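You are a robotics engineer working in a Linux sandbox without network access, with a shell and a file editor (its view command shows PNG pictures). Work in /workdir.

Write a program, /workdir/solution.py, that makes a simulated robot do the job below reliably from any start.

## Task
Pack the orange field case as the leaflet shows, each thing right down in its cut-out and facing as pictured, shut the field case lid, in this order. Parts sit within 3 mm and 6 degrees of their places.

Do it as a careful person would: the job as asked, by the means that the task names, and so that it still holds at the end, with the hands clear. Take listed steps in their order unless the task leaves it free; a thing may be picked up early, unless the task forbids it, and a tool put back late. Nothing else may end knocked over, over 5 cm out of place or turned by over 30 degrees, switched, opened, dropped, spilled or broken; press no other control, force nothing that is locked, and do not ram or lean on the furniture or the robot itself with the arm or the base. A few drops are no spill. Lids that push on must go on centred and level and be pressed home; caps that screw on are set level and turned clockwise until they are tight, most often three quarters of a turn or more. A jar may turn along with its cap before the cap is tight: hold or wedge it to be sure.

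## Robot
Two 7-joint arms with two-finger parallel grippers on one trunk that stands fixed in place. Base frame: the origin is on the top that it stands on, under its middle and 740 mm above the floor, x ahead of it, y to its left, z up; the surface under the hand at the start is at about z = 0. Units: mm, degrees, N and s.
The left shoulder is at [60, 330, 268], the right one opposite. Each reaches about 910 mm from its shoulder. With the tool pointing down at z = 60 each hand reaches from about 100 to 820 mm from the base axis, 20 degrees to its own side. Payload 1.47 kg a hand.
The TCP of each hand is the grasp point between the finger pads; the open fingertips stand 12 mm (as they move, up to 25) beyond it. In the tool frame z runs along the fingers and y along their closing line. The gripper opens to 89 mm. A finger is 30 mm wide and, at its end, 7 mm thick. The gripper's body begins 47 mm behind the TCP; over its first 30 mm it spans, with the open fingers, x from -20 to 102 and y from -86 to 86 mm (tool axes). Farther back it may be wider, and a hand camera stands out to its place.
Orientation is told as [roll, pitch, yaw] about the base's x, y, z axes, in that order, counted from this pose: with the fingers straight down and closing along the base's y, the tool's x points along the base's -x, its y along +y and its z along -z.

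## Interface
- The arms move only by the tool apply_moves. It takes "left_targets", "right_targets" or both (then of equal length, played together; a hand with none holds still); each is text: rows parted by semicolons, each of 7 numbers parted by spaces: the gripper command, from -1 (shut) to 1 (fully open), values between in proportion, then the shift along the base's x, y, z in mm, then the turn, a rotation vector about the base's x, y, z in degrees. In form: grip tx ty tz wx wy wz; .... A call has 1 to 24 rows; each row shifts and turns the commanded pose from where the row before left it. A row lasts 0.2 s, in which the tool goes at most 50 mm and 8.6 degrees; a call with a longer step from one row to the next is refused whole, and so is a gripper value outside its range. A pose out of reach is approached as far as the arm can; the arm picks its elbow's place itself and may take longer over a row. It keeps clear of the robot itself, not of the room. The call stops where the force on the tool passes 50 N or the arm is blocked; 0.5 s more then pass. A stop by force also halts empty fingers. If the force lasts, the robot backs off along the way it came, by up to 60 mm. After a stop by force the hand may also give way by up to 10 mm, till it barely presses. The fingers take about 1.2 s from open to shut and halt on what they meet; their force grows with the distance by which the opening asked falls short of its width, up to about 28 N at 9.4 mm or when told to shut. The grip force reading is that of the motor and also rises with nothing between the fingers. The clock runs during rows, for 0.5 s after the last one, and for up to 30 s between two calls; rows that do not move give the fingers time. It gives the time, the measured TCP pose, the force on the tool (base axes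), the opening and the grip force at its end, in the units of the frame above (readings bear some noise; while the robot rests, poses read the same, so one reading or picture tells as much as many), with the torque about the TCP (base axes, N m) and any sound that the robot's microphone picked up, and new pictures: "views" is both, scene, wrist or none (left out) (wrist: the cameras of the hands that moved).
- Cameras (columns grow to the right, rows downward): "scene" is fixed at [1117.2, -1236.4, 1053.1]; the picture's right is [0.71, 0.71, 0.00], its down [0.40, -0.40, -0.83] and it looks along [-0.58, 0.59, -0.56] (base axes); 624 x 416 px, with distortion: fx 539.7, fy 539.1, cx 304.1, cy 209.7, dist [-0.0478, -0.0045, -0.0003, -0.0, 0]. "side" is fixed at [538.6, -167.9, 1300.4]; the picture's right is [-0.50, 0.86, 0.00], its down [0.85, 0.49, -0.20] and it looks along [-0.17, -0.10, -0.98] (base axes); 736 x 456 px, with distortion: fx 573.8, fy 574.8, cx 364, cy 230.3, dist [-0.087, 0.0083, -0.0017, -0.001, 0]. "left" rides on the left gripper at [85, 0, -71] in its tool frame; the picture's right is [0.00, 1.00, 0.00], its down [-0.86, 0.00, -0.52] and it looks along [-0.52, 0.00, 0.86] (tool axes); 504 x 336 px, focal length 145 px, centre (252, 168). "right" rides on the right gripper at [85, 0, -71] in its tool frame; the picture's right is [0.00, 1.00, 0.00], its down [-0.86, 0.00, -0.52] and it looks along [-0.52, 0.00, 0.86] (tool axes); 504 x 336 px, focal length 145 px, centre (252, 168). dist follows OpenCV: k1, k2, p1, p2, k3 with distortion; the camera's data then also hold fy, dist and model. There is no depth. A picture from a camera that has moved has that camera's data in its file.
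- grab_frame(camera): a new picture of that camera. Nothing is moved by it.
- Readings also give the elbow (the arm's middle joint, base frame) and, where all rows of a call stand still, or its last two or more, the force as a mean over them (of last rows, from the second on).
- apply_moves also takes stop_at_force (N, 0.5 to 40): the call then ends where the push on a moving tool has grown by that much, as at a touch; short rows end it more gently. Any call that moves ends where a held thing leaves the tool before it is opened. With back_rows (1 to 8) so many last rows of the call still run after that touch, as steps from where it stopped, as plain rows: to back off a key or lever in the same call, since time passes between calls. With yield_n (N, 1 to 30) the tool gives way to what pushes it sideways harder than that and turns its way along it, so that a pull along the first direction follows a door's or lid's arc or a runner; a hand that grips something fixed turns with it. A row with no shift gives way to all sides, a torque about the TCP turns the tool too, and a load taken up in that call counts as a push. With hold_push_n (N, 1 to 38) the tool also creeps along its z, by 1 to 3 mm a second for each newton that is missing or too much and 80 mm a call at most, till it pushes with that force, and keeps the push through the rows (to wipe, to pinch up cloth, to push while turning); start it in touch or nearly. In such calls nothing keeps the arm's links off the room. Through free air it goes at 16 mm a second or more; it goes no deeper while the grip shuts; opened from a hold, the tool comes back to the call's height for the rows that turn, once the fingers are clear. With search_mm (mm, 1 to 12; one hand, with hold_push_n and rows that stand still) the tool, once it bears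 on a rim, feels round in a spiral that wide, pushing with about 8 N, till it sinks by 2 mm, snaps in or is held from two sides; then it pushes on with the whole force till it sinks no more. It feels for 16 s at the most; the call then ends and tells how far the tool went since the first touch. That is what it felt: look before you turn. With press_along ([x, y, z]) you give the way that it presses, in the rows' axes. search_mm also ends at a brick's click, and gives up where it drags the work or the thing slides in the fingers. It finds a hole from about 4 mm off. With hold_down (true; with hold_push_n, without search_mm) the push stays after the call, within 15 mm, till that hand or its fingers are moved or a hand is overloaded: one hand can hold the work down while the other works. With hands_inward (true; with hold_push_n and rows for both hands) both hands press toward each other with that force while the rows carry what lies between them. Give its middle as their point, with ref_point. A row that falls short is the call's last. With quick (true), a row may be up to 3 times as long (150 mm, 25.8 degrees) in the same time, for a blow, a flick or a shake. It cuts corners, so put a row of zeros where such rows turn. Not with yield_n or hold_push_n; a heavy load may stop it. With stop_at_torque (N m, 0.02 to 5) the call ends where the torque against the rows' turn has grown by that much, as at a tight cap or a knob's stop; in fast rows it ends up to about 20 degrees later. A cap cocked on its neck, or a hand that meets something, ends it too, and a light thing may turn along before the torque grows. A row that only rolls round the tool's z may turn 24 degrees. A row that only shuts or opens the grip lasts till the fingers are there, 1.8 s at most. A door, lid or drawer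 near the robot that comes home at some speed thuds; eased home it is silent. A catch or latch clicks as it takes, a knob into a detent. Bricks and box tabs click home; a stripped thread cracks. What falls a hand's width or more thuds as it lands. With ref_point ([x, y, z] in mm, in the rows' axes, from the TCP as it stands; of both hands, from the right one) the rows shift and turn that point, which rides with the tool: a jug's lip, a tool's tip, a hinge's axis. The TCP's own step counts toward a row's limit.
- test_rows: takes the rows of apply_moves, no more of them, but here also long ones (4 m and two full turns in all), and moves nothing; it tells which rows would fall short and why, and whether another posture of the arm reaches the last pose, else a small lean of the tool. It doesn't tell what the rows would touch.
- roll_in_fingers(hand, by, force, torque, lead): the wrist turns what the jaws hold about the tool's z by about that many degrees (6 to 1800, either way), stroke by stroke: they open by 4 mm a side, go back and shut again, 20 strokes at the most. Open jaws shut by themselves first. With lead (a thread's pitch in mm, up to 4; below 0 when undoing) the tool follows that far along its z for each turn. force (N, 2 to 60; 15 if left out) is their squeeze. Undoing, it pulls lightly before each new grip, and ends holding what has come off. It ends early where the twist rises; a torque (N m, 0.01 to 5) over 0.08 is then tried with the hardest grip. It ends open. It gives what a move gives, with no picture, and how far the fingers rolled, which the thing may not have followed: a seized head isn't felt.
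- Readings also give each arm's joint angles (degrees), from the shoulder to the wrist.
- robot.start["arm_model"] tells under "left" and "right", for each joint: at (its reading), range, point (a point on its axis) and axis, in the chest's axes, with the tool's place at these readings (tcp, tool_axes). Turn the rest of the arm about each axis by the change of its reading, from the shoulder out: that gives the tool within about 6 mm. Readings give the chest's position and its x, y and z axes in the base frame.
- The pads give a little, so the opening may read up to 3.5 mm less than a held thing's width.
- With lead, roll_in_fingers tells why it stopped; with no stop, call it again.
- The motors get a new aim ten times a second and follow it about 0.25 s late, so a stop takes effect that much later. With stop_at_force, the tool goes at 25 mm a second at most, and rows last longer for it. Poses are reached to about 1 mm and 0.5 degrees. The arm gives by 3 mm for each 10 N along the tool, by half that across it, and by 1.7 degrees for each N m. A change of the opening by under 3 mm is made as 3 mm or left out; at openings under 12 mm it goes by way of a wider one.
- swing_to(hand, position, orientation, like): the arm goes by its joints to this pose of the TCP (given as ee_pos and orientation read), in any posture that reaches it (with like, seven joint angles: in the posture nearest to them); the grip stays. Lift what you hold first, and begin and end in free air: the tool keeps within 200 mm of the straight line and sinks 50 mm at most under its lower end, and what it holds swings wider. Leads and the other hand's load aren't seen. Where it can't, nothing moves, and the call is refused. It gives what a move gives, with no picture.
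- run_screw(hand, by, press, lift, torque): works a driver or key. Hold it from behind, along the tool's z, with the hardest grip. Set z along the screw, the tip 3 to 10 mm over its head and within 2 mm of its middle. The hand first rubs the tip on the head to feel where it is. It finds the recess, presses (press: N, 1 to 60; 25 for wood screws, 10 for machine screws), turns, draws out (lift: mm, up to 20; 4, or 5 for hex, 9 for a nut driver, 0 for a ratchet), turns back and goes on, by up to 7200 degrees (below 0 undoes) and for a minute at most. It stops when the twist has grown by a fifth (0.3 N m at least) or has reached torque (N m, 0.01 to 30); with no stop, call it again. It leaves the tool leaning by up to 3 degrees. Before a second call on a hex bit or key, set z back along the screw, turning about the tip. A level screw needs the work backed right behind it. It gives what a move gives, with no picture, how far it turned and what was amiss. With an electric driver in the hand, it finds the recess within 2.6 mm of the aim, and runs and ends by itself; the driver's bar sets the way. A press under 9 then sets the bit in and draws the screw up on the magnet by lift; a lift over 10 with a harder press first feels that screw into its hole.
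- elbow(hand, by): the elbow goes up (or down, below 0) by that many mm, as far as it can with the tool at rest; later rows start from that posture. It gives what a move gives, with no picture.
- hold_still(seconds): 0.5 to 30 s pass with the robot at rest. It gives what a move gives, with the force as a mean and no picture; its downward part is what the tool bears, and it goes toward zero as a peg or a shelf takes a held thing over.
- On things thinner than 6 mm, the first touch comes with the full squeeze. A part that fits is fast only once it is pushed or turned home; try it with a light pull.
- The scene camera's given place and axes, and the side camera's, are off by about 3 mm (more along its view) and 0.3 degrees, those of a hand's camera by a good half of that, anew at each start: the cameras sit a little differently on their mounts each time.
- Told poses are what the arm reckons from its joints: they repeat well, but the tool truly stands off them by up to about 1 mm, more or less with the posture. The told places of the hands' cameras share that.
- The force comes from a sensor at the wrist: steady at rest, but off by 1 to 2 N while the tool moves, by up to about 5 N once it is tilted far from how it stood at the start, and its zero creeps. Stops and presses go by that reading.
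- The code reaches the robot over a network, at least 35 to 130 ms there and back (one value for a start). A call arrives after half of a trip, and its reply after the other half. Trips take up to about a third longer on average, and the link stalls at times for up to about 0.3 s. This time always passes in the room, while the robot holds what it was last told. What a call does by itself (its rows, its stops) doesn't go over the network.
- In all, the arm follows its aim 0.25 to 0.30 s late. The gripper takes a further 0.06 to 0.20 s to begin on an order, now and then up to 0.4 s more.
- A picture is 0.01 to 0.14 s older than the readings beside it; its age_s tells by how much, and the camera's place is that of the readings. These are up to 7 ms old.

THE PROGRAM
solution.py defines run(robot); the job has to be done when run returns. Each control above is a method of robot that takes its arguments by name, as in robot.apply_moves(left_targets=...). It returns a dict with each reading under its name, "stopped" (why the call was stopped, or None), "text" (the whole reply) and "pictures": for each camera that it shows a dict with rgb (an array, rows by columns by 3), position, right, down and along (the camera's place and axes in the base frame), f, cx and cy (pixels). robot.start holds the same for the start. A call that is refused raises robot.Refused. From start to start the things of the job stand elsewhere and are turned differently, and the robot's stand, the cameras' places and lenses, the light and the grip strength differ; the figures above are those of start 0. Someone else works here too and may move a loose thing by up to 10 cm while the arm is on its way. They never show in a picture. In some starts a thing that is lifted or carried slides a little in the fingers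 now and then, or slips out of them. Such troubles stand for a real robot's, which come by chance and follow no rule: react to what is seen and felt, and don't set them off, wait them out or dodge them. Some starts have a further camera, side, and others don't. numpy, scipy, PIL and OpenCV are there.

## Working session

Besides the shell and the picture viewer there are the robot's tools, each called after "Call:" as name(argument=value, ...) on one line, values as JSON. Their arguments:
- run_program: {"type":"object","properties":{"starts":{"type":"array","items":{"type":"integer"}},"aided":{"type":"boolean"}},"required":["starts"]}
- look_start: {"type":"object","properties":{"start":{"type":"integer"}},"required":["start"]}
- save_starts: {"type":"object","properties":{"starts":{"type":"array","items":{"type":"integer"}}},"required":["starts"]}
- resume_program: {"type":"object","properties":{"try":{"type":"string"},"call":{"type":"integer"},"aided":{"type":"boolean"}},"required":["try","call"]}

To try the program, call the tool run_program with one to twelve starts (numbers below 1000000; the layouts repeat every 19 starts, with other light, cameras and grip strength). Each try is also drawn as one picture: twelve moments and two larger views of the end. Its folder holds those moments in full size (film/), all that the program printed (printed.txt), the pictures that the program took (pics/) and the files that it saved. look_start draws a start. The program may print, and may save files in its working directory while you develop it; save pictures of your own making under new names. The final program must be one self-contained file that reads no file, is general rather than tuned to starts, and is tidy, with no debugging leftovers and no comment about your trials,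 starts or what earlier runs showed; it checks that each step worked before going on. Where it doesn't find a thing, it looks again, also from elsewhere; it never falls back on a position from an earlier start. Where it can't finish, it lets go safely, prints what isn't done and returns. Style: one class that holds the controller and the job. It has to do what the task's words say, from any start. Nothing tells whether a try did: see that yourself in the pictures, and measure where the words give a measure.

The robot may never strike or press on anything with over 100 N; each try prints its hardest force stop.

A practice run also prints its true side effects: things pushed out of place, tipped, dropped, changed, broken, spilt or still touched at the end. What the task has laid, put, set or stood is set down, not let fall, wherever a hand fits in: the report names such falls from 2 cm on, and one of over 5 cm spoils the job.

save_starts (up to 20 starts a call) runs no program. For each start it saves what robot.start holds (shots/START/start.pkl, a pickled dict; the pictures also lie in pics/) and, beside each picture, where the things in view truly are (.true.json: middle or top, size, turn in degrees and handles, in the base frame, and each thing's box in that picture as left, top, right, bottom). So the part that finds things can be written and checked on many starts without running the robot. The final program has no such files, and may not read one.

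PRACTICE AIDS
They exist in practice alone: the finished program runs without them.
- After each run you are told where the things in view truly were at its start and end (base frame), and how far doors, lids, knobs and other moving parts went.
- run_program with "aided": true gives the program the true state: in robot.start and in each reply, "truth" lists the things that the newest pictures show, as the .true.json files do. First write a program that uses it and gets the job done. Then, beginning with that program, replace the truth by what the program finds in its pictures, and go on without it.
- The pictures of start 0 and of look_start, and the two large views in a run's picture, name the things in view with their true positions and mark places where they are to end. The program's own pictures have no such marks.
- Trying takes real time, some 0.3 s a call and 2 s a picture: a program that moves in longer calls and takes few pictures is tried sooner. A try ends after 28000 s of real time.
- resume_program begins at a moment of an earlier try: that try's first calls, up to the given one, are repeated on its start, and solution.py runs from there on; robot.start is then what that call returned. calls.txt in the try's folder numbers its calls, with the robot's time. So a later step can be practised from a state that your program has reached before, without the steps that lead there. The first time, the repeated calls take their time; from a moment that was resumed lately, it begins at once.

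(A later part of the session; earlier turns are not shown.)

```bash
cd /workdir; wc -l src/*.py; cat src/1_head.py src/2_models.py
```

```text
  193 src/1_head.py
  132 src/2_models.py
  412 src/3_see.py
  193 src/4_move.py
  115 src/5_look.py
  112 src/6_plan.py
  270 src/7_job.py
   77 src/8_debug.py
    4 src/9_tail.py
 1508 total
"""Packs the field case as its leaflet shows and shuts the lid.

Everything is measured with the right hand's camera. Poses are 4 x 4 matrices in the base frame, in mm
and degrees. A thing's own frame has z up and x toward its front; the case's frame lies on the table
under its middle, with x toward the handle.
"""
from types import SimpleNamespace as Record

import cv2
import numpy as np
from scipy.optimize import least_squares
from scipy.spatial.transform import Rotation

# Heights above the table, and the case's dimensions.
BOARD, FLOOR, FOAM, RIM = 9., 31., 51., 53.
TRAY, HINGE, LID_OPEN, TAB, PLAY = (202.4, 292.4), (-108., 0., 53.), 102., 48., 1.6

# The leaflet, in its order: thing, its cut-out in the case's frame, the way it faces.
LEAFLET = [('drone', -63, -76, -90),
           ('pack', 15, -126, 0), ('pack', 15, -88, 0), ('pack', 15, -50, 0), ('pack', 15, -12, 0),
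           ('hub', 81, -70, -90),
           ('green box', -80, 76, -90), ('purple box', -40, 76, -90),
           ('camera', 8, 46, -90), ('checker', 8, 110, -90),
           ('red pot', 66, 34, 0), ('teal pot', 66, 77, 0), ('pink pot', 66, 120, 0)]

# Colours, in light and in shade: hue and its spread, least and most saturation, least and most brightness.
COLOURS = {'mat': [(145, 13, .29, .65, .08, .58)], 'wood': [(37, 5, .27, .55, .2, 1)], 'orange': [(19, 6, .62, 1, .15, 1)],
           'black': [(0, 180, 0, .4, 0, .27)], 'white': [(0, 180, 0, .1, .42, 1), (40, 10, 0, .17, .6, 1)],
           'grey': [(55, 30, 0, .24, .22, .45)], 'olive': [(125, 28, .09, .22, .27, .85)], 'blue': [(214, 16, .14, .6, .08, 1)],
           'green': [(119, 10, .3, .9, .15, .9)], 'purple': [(274, 14, .22, .8, .1, 1)], 'yellow': [(49, 5, .5, 1, .25, 1)],
           'teal': [(178, 10, .25, .9, .12, .9)], 'red': [(2, 5, .4, 1, .5, 1), (2, 4, .55, 1, .35, 1), (4, 6, .76, 1, .1, .5)],
           'pink': [(336, 12, .15, .6, .25, 1), (354, 8, .35, .62, .15, .42)]}

# Things: size, how well their colour holds on their walls, and the patches on their tops, the flat top itself
# first (colour, x, y, z, length, width, turn; a turn of None is a disc).
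PROPELLER = [('white', 21.05, 1, 18.7, 32.7, 7.4, 4), ('white', -21.05, -1, 18.7, 32.7, 7.4, 4), ('white', 0, 0, 18.6, 5.4, 5.4, None)]
THINGS = {
    'drone': ((120, 55, 38), 0, [('olive', -2.8, 0, 13.5, 109.5, 32, 0), ('black', -17.9, 20.9, 15.7, 51.5, 9, 0),
                                 ('black', -17.9, -20.9, 15.7, 51.5, 9, 0), ('white', -8.1, 0, 17.8, 75.2, 17.3, 0)]),
    'pack': ((74, 19, 35), .5, [('blue', .4, 0, 16.7, 73.6, 18, 0), ('text', -13, 0, 17.5, 34, 7, 0), ('white', 32.6, 0, 17.6, 9.1, 11.9, 0)]),
    'hub': ((96, 22, 36), 0, [('white', 0, 0, 17.1, 93.9, 20, 0)] + [('black', x, 0, 18, 11.6, 4.7, 0) for x in (-33, -11, 11, 33)]),
    'camera': ((44, 28, 41), 0, [('white', 0, 0, 15.6, 43.6, 27.7, 0), ('black', 8.9, 0, 18.8, 18, 18, None), ('red', -12.1, 0, 17.9, 6.4, 6.4, None)]),
    'checker': ((52, 26, 36), .5, [('yellow', 0, 0, 16.8, 51.7, 25.7, 0), ('black', -17, 0, 18.4, 7.4, 7.4, None), ('olive', 7, 0, 18, 30, 16, 0)]),
    **{colour + ' box': ((104, 22, 37), .5, [(colour, 0, 0, 17.9, 103, 21.2, 0)] + PROPELLER) for colour in ('green', 'purple')},
    **{colour + ' pot': ((28, 28, 38), .5, [(colour, 0, 0, 18.4, 27.4, 27.4, None), ('text', 0, 0, 19, 18, 6, 0)]) for colour in ('red', 'teal', 'pink')}}

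# The parts of a thing that is no plain block (colour, middle, size), each with its mirror image on the other side.
PARTS = {'drone': [('olive', (-2.8, 0, -2.5), (109.5, 32, 32)), ('black', (56, 0, -3), (8, 22, 20)),
                   ('olive', (-2, 22.5, -14), (106, 8, 8)), ('olive', (0, 22.5, 4), (94, 8, 7))]}

# Where the hands wait, and the places (x, y and height in the board's frame) from which the table is searched.
PARKED = {'left': (300, 420, 420), 'right': (480, -300, 400)}
CASE_VIEWS = [(10, 0, 200, 180), (20, 40, 120, 260), (20, -40, 120, 100), (-20, 0, 110, 180)]
PACKED_VIEWS = [(20, -70, 130, 180), (20, 70, 130, 180), (-10, -40, 130, 100), (-10, 40, 130, 260)]
TABLE_VIEWS = [(90, -150), (90, -380), (-60, -400), (-50, -270), (20, 0), (90, 110), (60, 330), (-70, 400), (-60, 270)]

# Ways to come at a thing, the plainest first: the spare opening, and a change in the tool's frame that leans the hand
# away from what is near and keeps the finger on that side shallow and close to the thing.
APPROACHES = [(12, np.zeros(6)), (6, np.zeros(6))] + [
    (spare, np.array((0, side * shift, -lift, side * roll, 0, 0)))
    for spare, shift, lift, roll in ((8, 1.3, 3.4, 12), (12, 2.5, 1.5, 24)) for side in (-1, 1)]

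# Offsets along and across the fingers' pads that are tried when a thing meets the rim of its cut-out.
POKES = [(0, 0), (.8, .8), (-.8, -.8), (.8, -.8), (-.8, .8), (2, 0), (-2, 0), (0, 1.8), (0, -1.8)]

# Holds on the lid's tab, while the lid leans back and from there on: the tool's lean, and where on the pads the tab lies.
TAB_HIGH, TAB_LOW = (20, 5, 15), (12, 7, 7)

# Middles of the balls that cover the forearm: back from the wrist, and out to the side on which it bends.
FOREARM = [(0, 0), (0, 28), (0, 55), (35, 15), (35, 55), (70, 10), (70, 52), (105, 5), (105, 42), (140, 20), (175, 0), (210, 0), (250, 0), (290, 0)]

DOWN = np.diag([-1., 1., -1.])


def turn(*vector):
    return Rotation.from_rotvec(np.array(vector, float), degrees=True).as_matrix()


def frame(position=(0, 0, 0), axes=np.eye(3)):
    pose = np.eye(4)
    pose[:3, :3], pose[:3, 3] = axes, position
    return pose


def nudge(change):
    """Poses from rows of a shift and a rotation vector."""
    change = np.asarray(change, float)
    pose = np.tile(np.eye(4), change.shape[:-1] + (1, 1))
    axes = Rotation.from_rotvec(change[..., 3:].reshape(-1, 3), degrees=True).as_matrix()
    pose[..., :3, :3], pose[..., :3, 3] = axes.reshape(change.shape[:-1] + (3, 3)), change[..., :3]
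    return pose


def moved(pose, change):
    """The pose shifted along, and turned on the spot about, the base's axes."""
    step = nudge(change)
    result = step @ pose
    result[..., :3, 3] = pose[..., :3, 3] + step[..., :3, 3]
    return result


def difference(pose, origin):
    """The change that moves origin to pose."""
    twist = Rotation.from_matrix(pose[:3, :3] @ origin[:3, :3].T).as_rotvec(degrees=True)
    return np.r_[pose[:3, 3] - origin[:3, 3], twist]


def tool_pose(position, angles=(0, 0, 180)):
    return frame(position, Rotation.from_euler('xyz', angles, degrees=True).as_matrix() @ DOWN)


def tool_angles(pose):
    return Rotation.from_matrix(pose[:3, :3] @ DOWN).as_euler('xyz', degrees=True)


def aim(pose, vectors):
    return np.asarray(vectors) @ np.swapaxes(pose[..., :3, :3], -1, -2)


def carry(pose, points):
    return aim(pose, points) + pose[..., None, :3, 3]


def lattice(xs, ys, zs):
    return np.stack(np.meshgrid(xs, ys, zs, indexing='ij'), -1).reshape(-1, 3).astype(float)


def unit(vectors):
    return vectors / (np.linalg.norm(vectors, axis=-1, keepdims=True) + 1e-12)


def about(pivot, change):
    """The change, given in the pivot's frame, as seen from outside."""
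    return pivot @ nudge(change) @ np.linalg.inv(pivot)


def at_pads(change):
    """A change of the tool's pose, made about the middle of the pads' hold."""
    return about(frame((0, 0, 17)), change)


def raised(pose, height):
    return frame((0, 0, height)) @ pose


def drawn_back(tool, distance):
    return tool @ frame((0, 0, -distance))


def fingertip(opening):
    """How far the fingertips stand beyond the TCP."""
    return np.sqrt(55 ** 2 - (opening / 2 - 9) ** 2) - 30


def outline(length, width, disc, step, corner):
    """Points on the border of a rectangle or disc, with their outward directions."""
    if disc:
        angles = np.linspace(0, 2 * np.pi, max(8, int(np.pi * length / step)), endpoint=False)
        normals = np.c_[np.cos(angles), np.sin(angles), 0 * angles]
        return normals * length / 2, normals
    points, normals = [], []
    for normal in np.array([(1., 0, 0), (-1, 0, 0), (0, 1, 0), (0, -1, 0)]):
        out, along = (length, width) if normal[0] else (width, length)
        reach = max(along / 2 - corner, along / 6)
        for place in np.linspace(-reach, reach, max(2, int(along / step))):
            points.append(normal * out / 2 + place * np.cross(normal, (0, 0, 1)))
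            normals.append(normal)
    return np.array(points), np.array(normals)


def sample(image, pixels, mode=cv2.INTER_LINEAR):
    flat = pixels.reshape(-1, 2).astype(np.float32)
    values = cv2.remap(image, np.resize(flat, (len(flat) // 1024 + 1, 1024, 2)), None, mode)
    return values.reshape(-1, *image.shape[2:])[:len(flat)].reshape(pixels.shape[:-1] + image.shape[2:])


class Setback(Exception):
    """A step did not work out."""


class Packer:
    def __init__(self, robot):
        self.robot = robot
        self.now = dict(robot.start)
        self.arms = robot.start['arm_model']
        self.random = np.random.default_rng(0)
        self.opening = {'left': 89., 'right': 89.}
        self.mount, self.white = np.eye(4), np.ones(3, np.float32)
        self.case = self.board = None
        self.things = [Record(kind=kind, pose=None, slot=None, tried=[]) for kind, *_ in LEAFLET]
        self.held = None
        self.models = {kind: self.model(kind) for kind in THINGS}

    # ---- What the things and the case look like

    def model(self, kind):
        size, walls, marks = THINGS[kind]
        model = Record(half=np.divide(size, 2), colour=marks[0][0], walls=walls, marks=marks, round=kind.endswith('pot'),
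                       parts=PARTS.get(kind))
        border = outline(*size[:2], True, 8, 0)[0] if model.round else lattice([-1, 1], [-1, 1], [0]) * model.half
        model.corners = np.concatenate([border + (0, 0, side * model.half[2]) for side in (-1, 1)])
        self.add_skin(model)
        self.add_top(model)
        self.add_grasps(model)
        flips = [turn(0, 0, 0), turn(180, 0, 0)]
        model.lookalikes = [flip @ turn(0, 0, yaw) for flip in flips for yaw in (range(0, 180, 30) if model.round else (0, 180))]
        two_ways = kind == 'hub' or kind.endswith('box')
        model.equals = [turn(0, 0, yaw) for yaw in (range(0, 360, 15) if model.round else (0, 180) if two_ways else (0,))]
        lying = [(0, 90, 0)] if model.round else [(90, 0, 0), (-90, 0, 0), (0, 90, 0), (0, -90, 0)]
        model.rests = [turn(*vector) for vector in [(0, 0, 0)] + lying]
        return model

    def add_skin(self, model):
        """Points all over the thing, with their normals, areas and colours."""
        size, parts = 2 * model.half, []
        step = np.sqrt(size @ np.roll(size, 1) / 300)
        for normal in np.r_[np.eye(3), -np.eye(3)]:
            counts = np.where(normal, 1, np.ceil(size / step / (.6 if normal[2] > 0 or model.parts and normal[2] == 0 else 1))).astype(int)
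            face = lattice(*[(np.arange(n) + .5) * 2 / n - 1 for n in counts]) + normal
            face += self.random.uniform(-.5, .5, face.shape) / counts * (normal == 0)
            area, outward = np.prod(np.where(normal, 1, size / counts)), np.tile(normal, (len(face), 1))
            if model.round and normal[2]:
                face, outward = (part[np.hypot(*face[:, :2].T) < 1] for part in (face, outward))
            elif model.round:
                outward = unit(face * (1, 1, 0))
                face[:, :2], area = outward[:, :2], area * np.pi / 4
            parts.append((face * model.half, outward, np.full(len(face), area)))
        model.points, model.normals, model.areas = (np.concatenate(part) for part in zip(*parts))
        model.points[:, 2] = np.minimum(model.points[:, 2], model.marks[0][3])
        model.palette = list(dict.fromkeys(mark[0] for mark in model.marks))
        model.colours = np.zeros(len(model.points), int)
        known = model.normals[:, 2] <= 0
        if model.parts:
            known = self.carve(model, known)
        for mark in model.marks:
            on_mark = (model.normals[:, 2] > 0) & self.covers(mark, model.points)
            known[on_mark], model.colours[on_mark], model.points[on_mark, 2] = True, model.palette.index(mark[0]), mark[3]
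        model.points, model.normals, model.areas, model.colours = (a[known] for a in (model.points, model.normals, model.areas, model.colours))

    @staticmethod
    def carve(model, chosen):
        """Moves the chosen points in, onto the outermost of the thing's parts; tells which of them meet one near by."""
        points, normals, known = model.points, model.normals, np.zeros(len(chosen), bool)
        reach = abs(normals) @ model.half - 9
        for colour, middle, size in model.parts:
            for mirrored in np.multiply(middle, [(1, 1, 1), (1, -1, 1)]):
                out = normals @ mirrored + abs(normals) @ size / 2
                hit = chosen & (out > reach) & (2 * abs(points - mirrored) * (normals == 0) < size).all(1)
                known[hit], reach[hit], model.colours[hit] = True, out[hit], model.palette.index(colour)
        model.points = np.where((normals != 0) & known[:, None], normals * reach[:, None], points)
        return known

    def add_top(self, model):
        """The outlines on the thing's top, and its pattern of light and dark marks."""
        parts = []
        for k, (colour, x, y, z, length, width, angle) in enumerate(model.marks):
            if colour != 'text':
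                points, normals = outline(length, width, angle is None, 3, 2.5)
                pose = frame((x, y, z), turn(0, 0, angle or 0))
                parts.append((carry(pose, points), aim(pose, normals), np.full(len(points), min(k, 1))))
        model.edges = [np.concatenate(part) for part in zip(*parts)]
        xs, ys = (np.arange(-half, half + 1) for half in np.ceil(model.half[:2] * (.85 if model.round else 1)))
        model.face = lattice(xs, ys, [model.marks[-1][3]]).reshape(len(xs), len(ys), 3)
        pattern = sum(self.covers(mark, model.face) * (-1. if mark[0] in ('black', 'red') else 1.) for mark in model.marks[1:])
        model.pattern = cv2.GaussianBlur(np.float32(pattern), (0, 0), 1)[3:-3, 3:-3]

    def add_grasps(self, model):
        """Tool poses in the thing's frame: square to a face or slanting over an edge, in the middle or near an end."""
        grasps, half = [], model.half
        for across in [1] if model.round else np.flatnonzero(half < 38):
            plane = np.delete(np.eye(3), across, 0)
            lengthwise = plane[(plane @ half).argmax()]
            for angle in np.add.outer((0, 90, 180, 270), (0, 20, 38, 52, 70)).ravel():
                out = np.round((np.cos(np.radians(angle)), np.sin(np.radians(angle))), 9) @ plane
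                depth, reach = abs(out) @ half, lengthwise @ half - 18
                tip = np.sign(out) * np.maximum(13.5 - half, 0) if angle % 90 else out * (depth - np.clip(2 * depth - 23, 12, 18))
                for shift in (0, -reach, reach) if reach > 12 and abs(out @ lengthwise) < .9 else (0,):
                    for closing in np.outer((1, -1), np.eye(3)[across]):
                        tool = frame(tip + shift * lengthwise + out * fingertip(2 * half[across]), np.c_[np.cross(out, closing), closing, -out])
                        if self.gaps(carry(tool, self.body_points()), [(np.eye(4), half)]).min() > 6:
                            grasps.append((tool, 2 * half[across], abs(shift) / 20 + (0, 0, 2)[across] + 2 * (half[across] > 30),
                                           out[2] == 1 and shift == 0 and half[across] < 30))
        model.grasps, model.widths, model.dislike, model.inserting = (np.array(part) for part in zip(*grasps))

    @staticmethod
    def covers(mark, points):
        _, x, y, _, length, width, angle = mark
        local = abs((points - (x, y, 0)) @ turn(0, 0, angle or 0))[..., :2] / (length / 2, width / 2)
        return np.linalg.norm(local, 2 if angle is None else np.inf, axis=-1) < 1

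    def place(self, slot):
        """The pose of the thing that sits in this cut-out."""
        kind, x, y, yaw = LEAFLET[slot]
        return self.case @ frame((x, y, FLOOR + self.models[kind].half[2]), turn(0, 0, yaw))

    def case_edges(self):
        """The tray's inner rim and the rims of the cut-outs, each point with its cut-out's number or -1."""
        points, normals = outline(*TRAY, False, 5, 12)
        parts = [(points + (0, 0, RIM), normals, np.full(len(points), -1))]
        for slot, (kind, x, y, yaw) in enumerate(LEAFLET):
            model = self.models[kind]
            points, normals = outline(*(2 * model.half[:2] + PLAY), model.round, 5, 4)
            pose = frame((x, y, FOAM), turn(0, 0, yaw))
            parts.append((carry(pose, points), aim(pose, normals), np.full(len(points), slot)))
        return [np.concatenate(part) for part in zip(*parts)]

    def case_solids(self):
        """Boxes (pose, half size) for the body, the handle and the hollow lid with its tab."""
        lid = self.case @ frame(HINGE, turn(0, -LID_OPEN, 0))
        body = [((0, 0, FOAM / 2), (105, 150, FOAM / 2)), ((117, 0, 24), (12, 56, 12))]
        tray = [((108, 0, 27.5), (105, 150, 4.5)), ((211, 0, 16), (2, 150, 16)), ((5, 0, 16), (2, 150, 16)),
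                ((108, 148, 16), (105, 2, 16)), ((108, -148, 16), (105, 2, 16)), ((221, 0, 16), (8, 25, 4))]
        return [(base @ frame(middle), np.array(half, float)) for base, boxes in ((self.case, body), (lid, tray)) for middle, half in boxes]

    def room_solids(self):
        """The robot's bases and pole, the wall behind them, and the space in which the leaflet leans."""
        bases = [(frame((60, y, 130)), np.array((62., 62, 130))) for y in (-330, 330)]
        return bases + [(frame((30, 0, 300)), np.array((45., 45, 300))), (self.board @ frame((-670, 0, 400)), np.array((100., 900, 400))),
                        (self.board @ frame((-330, -385, 90), turn(0, -29, 0)), np.array((83., 245, 170)))]

    def thing_solids(self, but=(), margin=0.):
        but = [*but, self.held and self.held.thing]
        return [(thing.pose, self.models[thing.kind].half + margin) for thing in self.things
                if thing.pose is not None and not any(thing is other for other in but)]
```

```bash
cd /workdir; cat src/3_see.py
```

```text
    # ---- Pictures

    def make_view(self, picture, tool, opening):
        left, _, right = np.linalg.svd(np.c_[picture['right'], picture['down'], picture['along']])
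        view = Record(rgb=picture['rgb'].astype(np.float32), camera=frame(picture['position'], left @ right), tool=tool,
                      focal=picture['f'], centre=np.array([picture['cx'], picture['cy']]) - .5, opening=opening, shares=None, kind=None)
        self.mask_gripper(view)
        return view

    def mask_gripper(self, view):
        tip, half = fingertip(view.opening), view.opening / 2
        view.free = np.zeros(view.rgb.shape[:2], np.float32)
        view.free[2:round(view.centre[1] + .7 * view.focal), 2:-2] = 1
        finger = np.r_[lattice([-16, 16], [half - .5, half + 9], [tip + 1, tip - 35]), lattice([-16, 16], [half + 20], [tip - 30]),
                       lattice([-17, 17], [half, half + 44], [-50])]
        for side in (-1, 1):
            hull = cv2.convexHull(self.project(view, carry(view.tool, finger * (1, side, 1))).astype(np.float32))
            cv2.fillConvexPoly(view.free, np.round(hull).astype(np.int32), 0)
        view.free = cv2.erode(view.free, np.ones((3, 3)))

    def eye(self, view):
        return (view.camera @ self.mount)[:3, 3]

    def project(self, view, points, mount=None):
        camera = view.camera @ (self.mount if mount is None else mount)
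        local = (points - camera[:3, 3]) @ camera[:3, :3]
        pixels = view.centre + view.focal * local[..., :2] / np.maximum(local[..., 2:], 1e-3)
        return np.clip(pixels, 0, np.subtract(view.free.shape[::-1], 1))

    def visible(self, view, points, solids):
        """Which points the picture shows, past the gripper and the solids."""
        eye = self.eye(view)
        clear = sample(view.free, self.project(view, points)) > .99
        for pose, half in solids:
            start, way = (eye - pose[:3, 3]) @ pose[:3, :3], (points[clear] - eye) @ pose[:3, :3] + 1e-9
            near, far = (-half * np.sign(way) - start) / way, (half * np.sign(way) - start) / way
            clear[clear] = np.maximum(near.max(-1), 0) > np.minimum(far.min(-1), 1)
        return clear

    def classify(self, view):
        """For each colour, the chance that a pixel is of it."""
        rgb = cv2.GaussianBlur(view.rgb, (0, 0), .6) / self.white / 255
        hue, saturation, value = np.moveaxis(cv2.cvtColor(rgb, cv2.COLOR_RGB2HSV), -1, 0)
        hue_noise, saturation_noise = 2.5 + .4 / (saturation * value + .005), .02 + .008 / (value + .02)

        def likelihood(middle, spread, pale, rich, dark, bright):
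            misfit = (np.maximum(abs((hue - middle + 180) % 360 - 180) - spread, 0) / hue_noise) ** 2
            misfit += ((saturation - np.clip(saturation, pale, rich)) / saturation_noise) ** 2
            misfit += ((np.minimum(value, 1) - np.clip(value, dark, bright)) / .05) ** 2
            return (1 + misfit / 4) ** -3

        likelihoods = {name: np.max([likelihood(*shade) for shade in shades], 0) for name, shades in COLOURS.items()}
        total = sum(likelihoods.values()) + .1
        return {name: np.float16(np.minimum(part / total / .8, 1)) for name, part in likelihoods.items()}

    def evidence(self, view, kind):
        """How much each pixel speaks for each colour of the thing, and last for its walls: one map below the other."""
        if view.kind != kind:
            view.shares = view.shares or self.classify(view)
            model = self.models[kind]
            body = walls = np.float32(view.shares[model.colour])
            if model.colour == 'white':
                walls = np.minimum(body + view.shares['grey'], 1)
                self.blank_floors(view, kind, [body, walls])
            text = cv2.morphologyEx(body, cv2.MORPH_CLOSE, np.ones((11, 11)))
            maps = [body] + [text if name == 'text' else np.maximum(view.shares[name], .85 * body) for name in model.palette[1:]]
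            maps = 1.6 * np.float32(maps + [walls]) - .6
            maps[-1] *= np.where(maps[-1] > 0, .6 + .8 * model.walls, .05 + model.walls) * (model.parts is None)
            view.kind, view.evidence = kind, np.concatenate(maps * view.free)
        return view.evidence

    def blank_floors(self, view, kind, images):
        """Takes the pale floors of the other things' cut-outs out of the reckoning."""
        floors = np.zeros(view.free.shape, np.uint8)
        for slot, (other, *_) in enumerate(LEAFLET):
            if other != kind:
                half = self.models[other].half
                corners = carry(self.place(slot), lattice([-half[0], half[0]], [-half[1], half[1]], [FOAM - FLOOR - half[2]]))
                cv2.fillConvexPoly(floors, cv2.convexHull(np.int32(self.project(view, corners).round())), 1)
        for image in images:
            image[floors > 0] = np.minimum(image[floors > 0], .375)

    def edge_matches(self, view, image, points, normals, reach, signed=False):
        """The strongest edge across each outline point: its pixel, the way across it and its strength."""
        pixels = self.project(view, points)
        way = unit(self.project(view, points + normals[1]) - pixels)[:, ::-1] * (1, -1)
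        way *= np.sign(((self.project(view, points + normals[0]) - pixels) * way).sum(1))[:, None]
        steps = np.arange(-reach - 1.5, reach + 1.6, .5)
        line, aside = pixels[:, None] + way[:, None] * steps[:, None], (way[:, ::-1] * (1, -1))[:, None]
        profile = sum(sample(image, line + k * aside, cv2.INTER_CUBIC) for k in (-1, 0, 1)) / 3
        slope = profile[:, 4:] - profile[:, :-4]
        slope = slope if signed else np.linalg.norm(slope, axis=-1)
        before, here, after, steps = slope[:, :-2], slope[:, 1:-1], slope[:, 2:], steps[3:-3]
        crests = here * (here >= before) * (here >= after)
        best = np.arange(len(points)), (crests * np.exp(-.125 * (steps / reach) ** 2)).argmax(1)
        shift = .25 * (before - after)[best] / np.minimum((before - 2 * here + after)[best], -1e-6)
        return pixels + way * (steps[best[1]] + np.clip(shift, -.25, .25))[:, None], way, crests[best]

    # ---- Finding the case

    def spot_case(self, view):
        """Searches the picture for a grey tray with an orange rim; gives the score and the pose."""
        cell, reach = 3., np.arange(-62, 63)
        columns = np.arange(-700, 300, cell)
        ground = lattice(np.arange(60, 800, cell), columns, [FOAM]).reshape(-1, len(columns), 3)
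        pixels = self.project(view, ground)
        rgb, free = sample(view.rgb, pixels), sample(view.free, pixels)
        red, green, _ = np.moveaxis(rgb + 4, -1, 0)
        orange = cv2.GaussianBlur(np.clip(3 * (red - green) / (red + green) - .45, 0, .5) * free, (0, 0), 1)
        grey = np.clip(1.5 - 5 * np.ptp(rgb, axis=-1) / (rgb.max(-1) + 60), 0, 1) * free
        best = -1, None
        for yaw in range(-44, 45, 2):
            local = abs(lattice(reach, reach, [0]) @ turn(0, 0, yaw) * cell)[:, :2].reshape(len(reach), -1, 2)
            edge = (local - np.divide(TRAY, 2)).max(-1)
            ring, inside, outside = (np.float32(mask / mask.sum()) for mask in (abs(edge - 2.5) < 2.5, edge < -4, abs(edge - 15) < 6))
            score = sum(cv2.filter2D(image, -1, kernel, borderType=cv2.BORDER_CONSTANT)
                        for image, kernel in ((3 * orange, ring - inside), (grey, inside - outside)))
            score[ground[..., 0] < 200] = 0
            index = np.unravel_index(score.argmax(), score.shape)
            if score[index] > best[0]:
                best = score[index], frame((*ground[index][:2], 0), turn(0, 0, yaw))
        return best

    def rim_matches(self, view, reach):
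        local, normals, slots = self.case_edges()
        points, out = carry(self.case, local), aim(self.case, normals)
        directions, tray = (out, np.cross(out, (0, 0, 1))), slots < 0
        orange = self.edge_matches(view, view.rgb[..., 0] - .5 * view.rgb[..., 1], points, directions, reach, True)
        bright = self.edge_matches(view, view.rgb.mean(-1), points, directions, reach, True)
        seen, way = np.where(tray[:, None], orange[0], bright[0]), orange[1]
        wall, breadth = (((self.project(view, points + step) - self.project(view, points)) * way).sum(1)
                         for step in ((0, 0, FLOOR - FOAM), 5 * out))
        solids = self.thing_solids(margin=3) + self.case_solids()[2:]
        if self.held:
            solids.append((view.tool @ self.held.pose, self.models[self.held.thing.kind].half + 5))
        shown = self.visible(view, points + (0, 0, .5), solids) & (breadth > 1.2)
        usable = np.where(tray, orange[2] > 15, (bright[2] > 7) & (wall < -3.5) & (reach < 3.5)) & shown
        return local[usable], seen[usable], way[usable], tray[usable], shown[tray].sum()

    def fit_case(self, views, reaches, calibrate=False):
        """Fits the case to its rims, and with it the camera's mount if asked; gives the share of the tray's rim that fits."""
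        def misfits(x):
            case = self.case @ nudge([x[0], x[1], 0, 0, 0, x[2]])
            mount = self.mount @ nudge(x[5:11]) if calibrate else self.mount
            shifts = x[11:].reshape(-1, 3) if calibrate else np.zeros(len(views))
            rows = [((self.project(view, carry(case, local) + shift, mount) - seen) * way).sum(1) + np.where(tray, x[3], x[4])
                    for view, shift, (local, seen, way, tray, _) in zip(views, shifts, matches)]
            return np.concatenate(rows + [x[:3] * .01, x[3:5] * 2, x[5:11] * .05, x[11:] * 1.5])

        for reach in reaches:
            matches = [self.rim_matches(view, reach) for view in views]
            fit = least_squares(misfits, np.zeros(11 + 3 * len(views) if calibrate else 5), loss='soft_l1', f_scale=reach / 8, max_nfev=15)
            self.case = self.case @ nudge([*fit.x[:2], 0, 0, 0, fit.x[2]])
            if calibrate:
                self.mount = self.mount @ nudge(fit.x[5:11])
        tray = np.concatenate([match[3] for match in matches])
        return (abs(fit.fun[:len(tray)][tray]) < .5).sum() / max(sum(match[4] for match in matches), 20)

    def balance_white(self, views):
        """Takes the grey floor of the drone's cut-out for white."""
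        floor = carry(self.place(0), lattice(np.linspace(-40, 40, 9), np.linspace(-20, 8, 5), [-19]))
        rgb = np.concatenate([sample(view.rgb, self.project(view, floor))[self.visible(view, floor, [])] for view in views])
        rgb = rgb[rgb[:, 1] >= np.median(rgb[:, 1])] + 1
        self.white = np.clip(np.median(rgb / rgb[:, 1:2], 0), .85, 1.15).astype(np.float32)
        for view in views:
            view.shares = view.kind = None

    # ---- Finding the things

    def match(self, kind, poses, views, solids, thin=1, walls=1.):
        """How well the pictures bear out poses (groups by members): the evidence and the most that it could be."""
        model = self.models[kind]
        points, normals, areas, colours = (a[::thin] for a in (model.points, model.normals, model.areas, model.colours))
        upward = poses[:, 0, 2, :3] @ normals.T > .5
        areas, colours = areas * np.where(upward, 1, walls), np.where(upward, colours, len(model.palette))
        evidence, most = np.zeros((2,) + poses.shape[:2])
        for view in views:
            eyes = ((self.eye(view) - poses[..., :3, 3])[..., None, :] @ poses[..., :3, :3])[..., 0, :]
            shown = (((eyes[:, :1] - points) * normals).sum(-1) > -15) & self.visible(view, carry(poses[:, 0], points), solids)
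            used = shown.any(0)
            if used.any():
                facing = np.maximum(eyes @ normals[used].T - (points * normals)[used].sum(1), 0)
                squared = (eyes ** 2).sum(-1)[..., None] - 2 * eyes @ points[used].T + (points[used] ** 2).sum(1)
                weights = (shown * areas)[:, None, used] * facing / (squared * np.sqrt(squared))
                pixels = self.project(view, carry(poses, points[used]))
                pixels[..., 1] += colours[:, None, used] * len(view.free)
                evidence += (weights * sample(self.evidence(view, kind), pixels)).sum(-1)
                most += weights.sum(-1)
        return evidence, most

    def climb(self, kind, poses, views, solids, spread, rounds):
        """Improves the poses by random search, dropping the poorer ones round by round, and gives the best."""
        def varied(poses, changes):
            poses = moved(poses, changes)
            corners = carry(poses, self.models[kind].corners)
            sunk = (np.minimum(self.ground(corners), FLOOR) - corners[..., 2]).max(-1)
            poses[..., 2, 3] += np.maximum(sunk - 1, 0) * (spread[2] > 0)
            return poses

        for k in range(rounds):
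            members = int(np.clip(500 / len(poses), 20, 120))
            changes = self.random.normal(size=(len(poses), members, 6)) * np.multiply(spread, .75 ** k)
            changes[:, 0] = 0
            scores = self.match(kind, varied(poses[:, None], changes), views, solids, 3 if len(poses) > 5 else 1)[0]
            elite = np.argsort(-scores)[:, :members // 10]
            poses = varied(poses, np.take_along_axis(changes, elite[..., None], 1).mean(1))
            if k and len(poses) > 1:
                scores = self.match(kind, poses[:, None], views, solids)[0][:, 0]
                poses = poses[np.argsort(-scores)[:int(.6 * len(poses))]]
        return poses[0]

    def best_climb(self, kind, poses, views, solids, spread, rounds):
        """Climbs from the poses; as a thing of parts shows little of itself on its flank, each way up gets a climb of its own."""
        def merit(pose):
            share, area = self.agreement(kind, pose, views, solids)
            return (share - .55) * area

        ways_up = abs(poses[:, 2, :3]).argmax(1) * bool(self.models[kind].parts)
        return max((self.climb(kind, poses[ways_up == way], views, solids, spread, rounds) for way in np.unique(ways_up)), key=merit)

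    def agreement(self, kind, pose, views, solids):
        """The share of the thing's visible skin that has the right colour, and that skin's mean area in a picture (mm2)."""
        evidence, most = (value.item() for value in self.match(kind, pose[None, None], views, solids, walls=0))
        nearness = sum(1 / ((self.eye(view) - pose[:3, 3]) ** 2).sum() for view in views)
        return (evidence / max(most, 1e-9) + .6) / 1.6, most / max(nearness, 1e-9)

    def height(self, kind, pose):
        """From the thing's middle down to its lowest point."""
        model, up = self.models[kind], abs(pose[..., 2, :3])
        if model.round:
            return model.half[0] * np.hypot(up[..., 0], up[..., 1]) + model.half[2] * up[..., 2]
        return up @ model.half

    def ground(self, points, solids=()):
        """The height of what lies under each point: table, board, foam or one of the solids."""
        tops = (self.case, (105, 150)), (self.board, (140, 390))
        ground = np.select([(abs((points - pose[:3, 3]) @ pose[:3, :2]) < half).all(-1) for pose, half in tops], [FOAM, BOARD])
        for pose, half in solids:
            over = self.gaps(points * (1, 1, 0) + (0, 0, pose[2, 3]), [(pose, half)], 15.) < 12
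            ground = np.maximum(ground, over * (pose[2, 3] + abs(pose[2, :3]) @ half))
        return ground

    def resting_poses(self, kind, place, solids=()):
        """Ways for a thing to rest at this place: on the ground and, if there is one, on a solid."""
        model = self.models[kind]
        poses = np.array([frame(place * (1, 1, 0), turn(0, 0, yaw) @ axes) for k, axes in enumerate(model.rests) if k in (0, 1, 3)
                          for yaw in range(0, 360 // len(model.equals) if k == 0 else 180, 20)])
        poses[:, 2, 3] = self.height(kind, poses)
        return np.concatenate([raised(poses, level) for level in np.unique([self.ground(place), self.ground(place, solids)])])

    def supported(self, kind, pose):
        """Whether a thing in this pose would rest on something."""
        points = carry(pose, self.shell(kind))
        return (points[:, 2] - self.ground(points, [solid for solid in self.thing_solids() if solid[0][2, 3] < pose[2, 3] - 10])).min() < 8

    def seeds(self, kind, views, around, radius, under):
        """Yields the places where the thing's colour shows from all sides, the likeliest first."""
        model, cell = self.models[kind], 5.
        xs, ys = (np.arange(max(middle - radius, low), min(middle + radius, high), cell)
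                  for middle, low, high in zip(around, self.board[:2, 3] - (230, 520), self.board[:2, 3] + (215, 520)))
        points = lattice(xs, ys, [15] if model.walls else np.unique(2 * model.half)).reshape(len(xs), len(ys), -1, 3)
        points[..., 2] += self.ground(points, under)
        votes, weights = np.zeros((2,) + points.shape[:-1], np.float32)
        for view in views:
            image = cv2.morphologyEx(self.evidence(view, kind)[:len(view.free)], cv2.MORPH_CLOSE, np.ones((7, 7)))
            weight = self.visible(view, points, self.case_solids()[:3]) * 200 ** 2 / ((points - self.eye(view)) ** 2).sum(-1)
            votes += weight * (sample(image, self.project(view, points)) + .6)
            weights += weight
        near, wide = (cv2.GaussianBlur(votes / (weights + .4), (0, 0), sigma).reshape(votes.shape) for sigma in (1.4, 8))
        votes = near - wide * (0 if model.walls else 1.5)
        votes[(self.gaps(points, self.thing_solids()) < 6) | (self.gaps(points, self.room_solids()) < 12)] = 0
        while votes.max() > .2:
            place = points[np.unravel_index(votes.argmax(), votes.shape)]
            votes[np.linalg.norm(points[..., :2] - place[:2], axis=-1) < 25 + .3 * model.half[0]] = 0
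            yield place

    def halo(self, kind, pose, views):
        """The share of the thing's colour in what lies around it."""
        corners, inside, around = carry(pose, lattice(*[(-half - 1, half + 1) for half in self.models[kind].half])), 0., 1e-9
        for view in views:
            hull = cv2.convexHull(np.float32(self.project(view, corners)))[:, 0]
            border = np.concatenate([np.linspace(a, b, int(np.linalg.norm(b - a) / 2) + 1, False) for a, b in zip(hull, np.roll(hull, 1, 0))])
            pixels = np.clip(border + 3 * unit(border - hull.mean(0)), 0, np.subtract(view.free.shape[::-1], 1))
            inside += (sample(self.evidence(view, kind), pixels) > .1).sum()
            around += sample(view.free, pixels).sum()
        return inside / around

    def occluders(self, place, but=(), margin=2.):
        return [solid for solid in self.case_solids() + self.thing_solids(but, margin) if self.gaps(place, [solid]) < 130]

    def search(self, kind, views, around, radius, stacked=False):
        """The best pose for a thing of this kind that isn't known yet, or None; if asked, it may lie on other things."""
        model, best, under = self.models[kind], (20, None), self.thing_solids() if stacked else []
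        self.dbg = []
        for _, seed in zip(range(8 if stacked else 5), self.seeds(kind, views, around, radius, under)):
            solids = self.occluders(seed, margin=4)
            near = sorted((view for view in views if self.visible(view, seed[None], self.case_solids())[0]),
                          key=lambda view: np.linalg.norm(self.eye(view) - seed))[:4]
            pose = self.best_climb(kind, self.resting_poses(kind, seed, under), near, solids, (.3 * model.half[0] + 3,) * 2 + (3, 4, 4, 9), 10)
            share, area = self.agreement(kind, pose, near, solids)
            share -= 1.5 * self.halo(kind, pose, near) if model.colour == 'white' else 0
            self.dbg.append((kind, seed, share, area, pose))
            if (share - .55) * area > best[0] and self.supported(kind, pose):
                best = (share - .55) * area, pose
                if share > .72 and model.colour != 'white' and not stacked:
                    break
        return best[1]

    def mark_score(self, kind, pose, views, solids):
        """Above zero if the marks show where the pose has them, below if they are missing, zero if that side isn't seen."""
        model, score = self.models[kind], 0.
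        face, pattern = carry(pose, model.face), model.pattern - model.pattern.mean()
        for view in views:
            slant = unit(self.eye(view) - face.mean((0, 1))) @ pose[:3, 2]
            if slant > .25 and self.visible(view, face[3:-3:3, 3:-3:3], solids).mean() > .75:
                patch = np.log(sample(view.rgb, self.project(view, face)).min(-1) + 10)
                likeness = cv2.matchTemplate(patch, pattern, cv2.TM_CCOEFF_NORMED)
                contrast = cv2.matchTemplate(patch, pattern, cv2.TM_CCORR) / (pattern ** 2).sum()
                score += min(2 * slant - .3, 1) * (np.minimum(likeness, contrast / .3).max() - .4)
        return score

    def fit_top(self, kind, pose, views, solids, freedom, pivot=None):
        """Fits the outlines on the thing's top, changing the pose in its own frame, or the pivot's, as freely as told.

        Gives the pose and the share of the outlines that fit."""
        local, normals, marked = self.models[kind].edges
        pivot = pose if pivot is None else pivot

        def misfits(x):
            changed = about(pivot, x[:6] * freedom) @ pose
            rows = [((self.project(view, carry(changed, local[used])) - seen) * way).sum(1) + x[6 + marked[used]]
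                    for view, (used, seen, way, _) in zip(views, matches)]
            return np.concatenate(rows + [x[:6] * .3, x[6:] * 2])

        for reach in (2.5, 1.5):
            points, out, matches = carry(pose, local), aim(pose, normals), []
            for view in views:
                seen, way, strength = self.edge_matches(view, view.rgb, points, (out, np.cross(out, pose[:3, 2])), reach)
                shown = self.visible(view, points, solids) & (unit(self.eye(view) - points) @ pose[:3, 2] > .3)
                used = shown & (strength > 25)
                matches.append((used, seen[used], way[used], shown.sum()))
            fit = least_squares(misfits, np.zeros(8), loss='soft_l1', f_scale=reach / 8, max_nfev=15)
            pose = about(pivot, fit.x[:6] * freedom) @ pose
        self.dbg_fit = fit, matches
        return pose, (abs(fit.fun[:-8]) < .7).sum() / max(sum(match[3] for match in matches), 12)

    def flattened(self, kind, pose):
        """The nearest pose that rests flat on the table, the board, the foam or a cut-out's floor."""
        model, up, ground = self.models[kind], pose[2, :3], self.ground(pose[:3, 3])
        axis = unit(up * (1, 1, 0)) if model.round and abs(up[2]) < .7 else np.eye(3)[abs(up).argmax()] * np.sign(up)
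        lean = np.cross(pose[:3, :3] @ axis, (0, 0, 1))
        flat = moved(pose, [0, 0, 0, *np.degrees(np.arcsin(np.linalg.norm(lean))) * unit(lean)])
        levels = np.array([FLOOR, FOAM] if ground == FOAM else [ground]) + self.height(kind, flat)
        flat[2, 3] = levels[abs(levels - pose[2, 3]).argmin()]
        return flat

    def levelled(self, kind, pose):
        """The flattened pose, or None if the thing seems to lean."""
        model, flat, ground = self.models[kind], self.flattened(kind, pose), self.ground(pose[:3, 3])
        change, may_lean = difference(flat, pose), ground == FOAM or self.ground(carry(flat, 1.2 * model.corners)).max() > ground
        return flat if abs(change[2]) < 4.5 and np.linalg.norm(change[3:]) < ((4.5, 10)[model.round] if may_lean else 15) else None

    def fit_flat(self, kind, pose, views, solids):
        """Fits a pose that keeps its height and its lean."""
        pose = self.climb(kind, pose[None], views, solids, (1.5, 1.5, 0, 0, 0, 2.5), 6)
        return self.fit_top(kind, pose, views, solids, (3, 3, 0, 0, 0, 3))[0] if pose[2, 2] > .9 else pose

    def measure(self, thing, views):
        """Settles the thing's pose from near pictures; tells whether it is there and whether the way it faces is certain."""
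        kind, model, solids = thing.kind, self.models[thing.kind], self.occluders(thing.pose[:3, 3], [thing])
        pose = thing.pose
        for _ in range(3):
            guesses = np.r_[[pose] * 4, self.resting_poses(kind, pose[:3, 3], self.thing_solids([thing]))]
            pose = self.best_climb(kind, guesses, views, solids, (4, 4, 3, 5, 5, 7), 12)
            if np.linalg.norm((pose - guesses[0])[:3, 3]) < 5:
                break
        poses = [pose @ frame((0, 0, (model.marks[-1][3] - model.half[2]) * (axes[2, 2] < 0)), axes) for axes in model.lookalikes]
        if model.parts and pose[2, 2] < .7:
            poses = [self.climb(kind, self.flattened(kind, pose)[None], views, solids, (5, 5, 0, 0, 0, 4), 10) for pose in poses]
        scores = [self.mark_score(kind, pose, views, solids) for pose in poses]
        pose = poses[np.argmax(scores)]
        rivals = [score for other, score in zip(poses, scores)
                  if other[:3, 2] @ pose[:3, 2] < 0 or (pose[2, 2] > .7 and not self.same_way(kind, pose, other, 60))]
        if pose[2, 2] > .7 or not model.parts:
            pose = self.climb(kind, pose[None], views, solids, (1.5, 1.5, 1.5, 2.5, 2.5, 2.5), 6)
        if pose[2, 2] > .7 and not model.round:
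            pose = self.fit_top(kind, pose, views, solids, 3)[0]
        self.dbg_free = pose
        flat = self.levelled(kind, pose)
        if flat is not None:
            pose = self.fit_flat(kind, flat, views, solids)
        share, area = self.agreement(kind, pose, views, solids)
        self.dbg = share, area, max(scores) - max(rivals), flat is not None, max(scores)
        marked = max(scores) > .1
        if share < (.55 if marked else .66) or area < 100 or not self.supported(kind, pose):
            return False, False
        thing.pose = pose
        return True, max(scores) - max(rivals) > .2 and (marked or model.colour != 'white')

    def same_way(self, kind, pose, other, degrees):
        return any(np.linalg.norm(difference(pose @ frame(axes=axes), other)[3:]) < degrees for axes in self.models[kind].equals)

    @staticmethod
    def gaps(points, solids, most=150.):
        """The distance from each point to the nearest solid, below zero inside one."""
        gap = np.full(points.shape[:-1], most)
        for pose, half in solids:
            near = (abs(points - pose[:3, 3]) < abs(pose[:3, :3]) @ half + most).all(-1)
            beyond = abs((points[near] - pose[:3, 3]) @ pose[:3, :3]) - half
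            gap[near] = np.minimum(gap[near], np.linalg.norm(np.maximum(beyond, 0), axis=-1) + np.minimum(beyond.max(-1), 0))
        return gap
```

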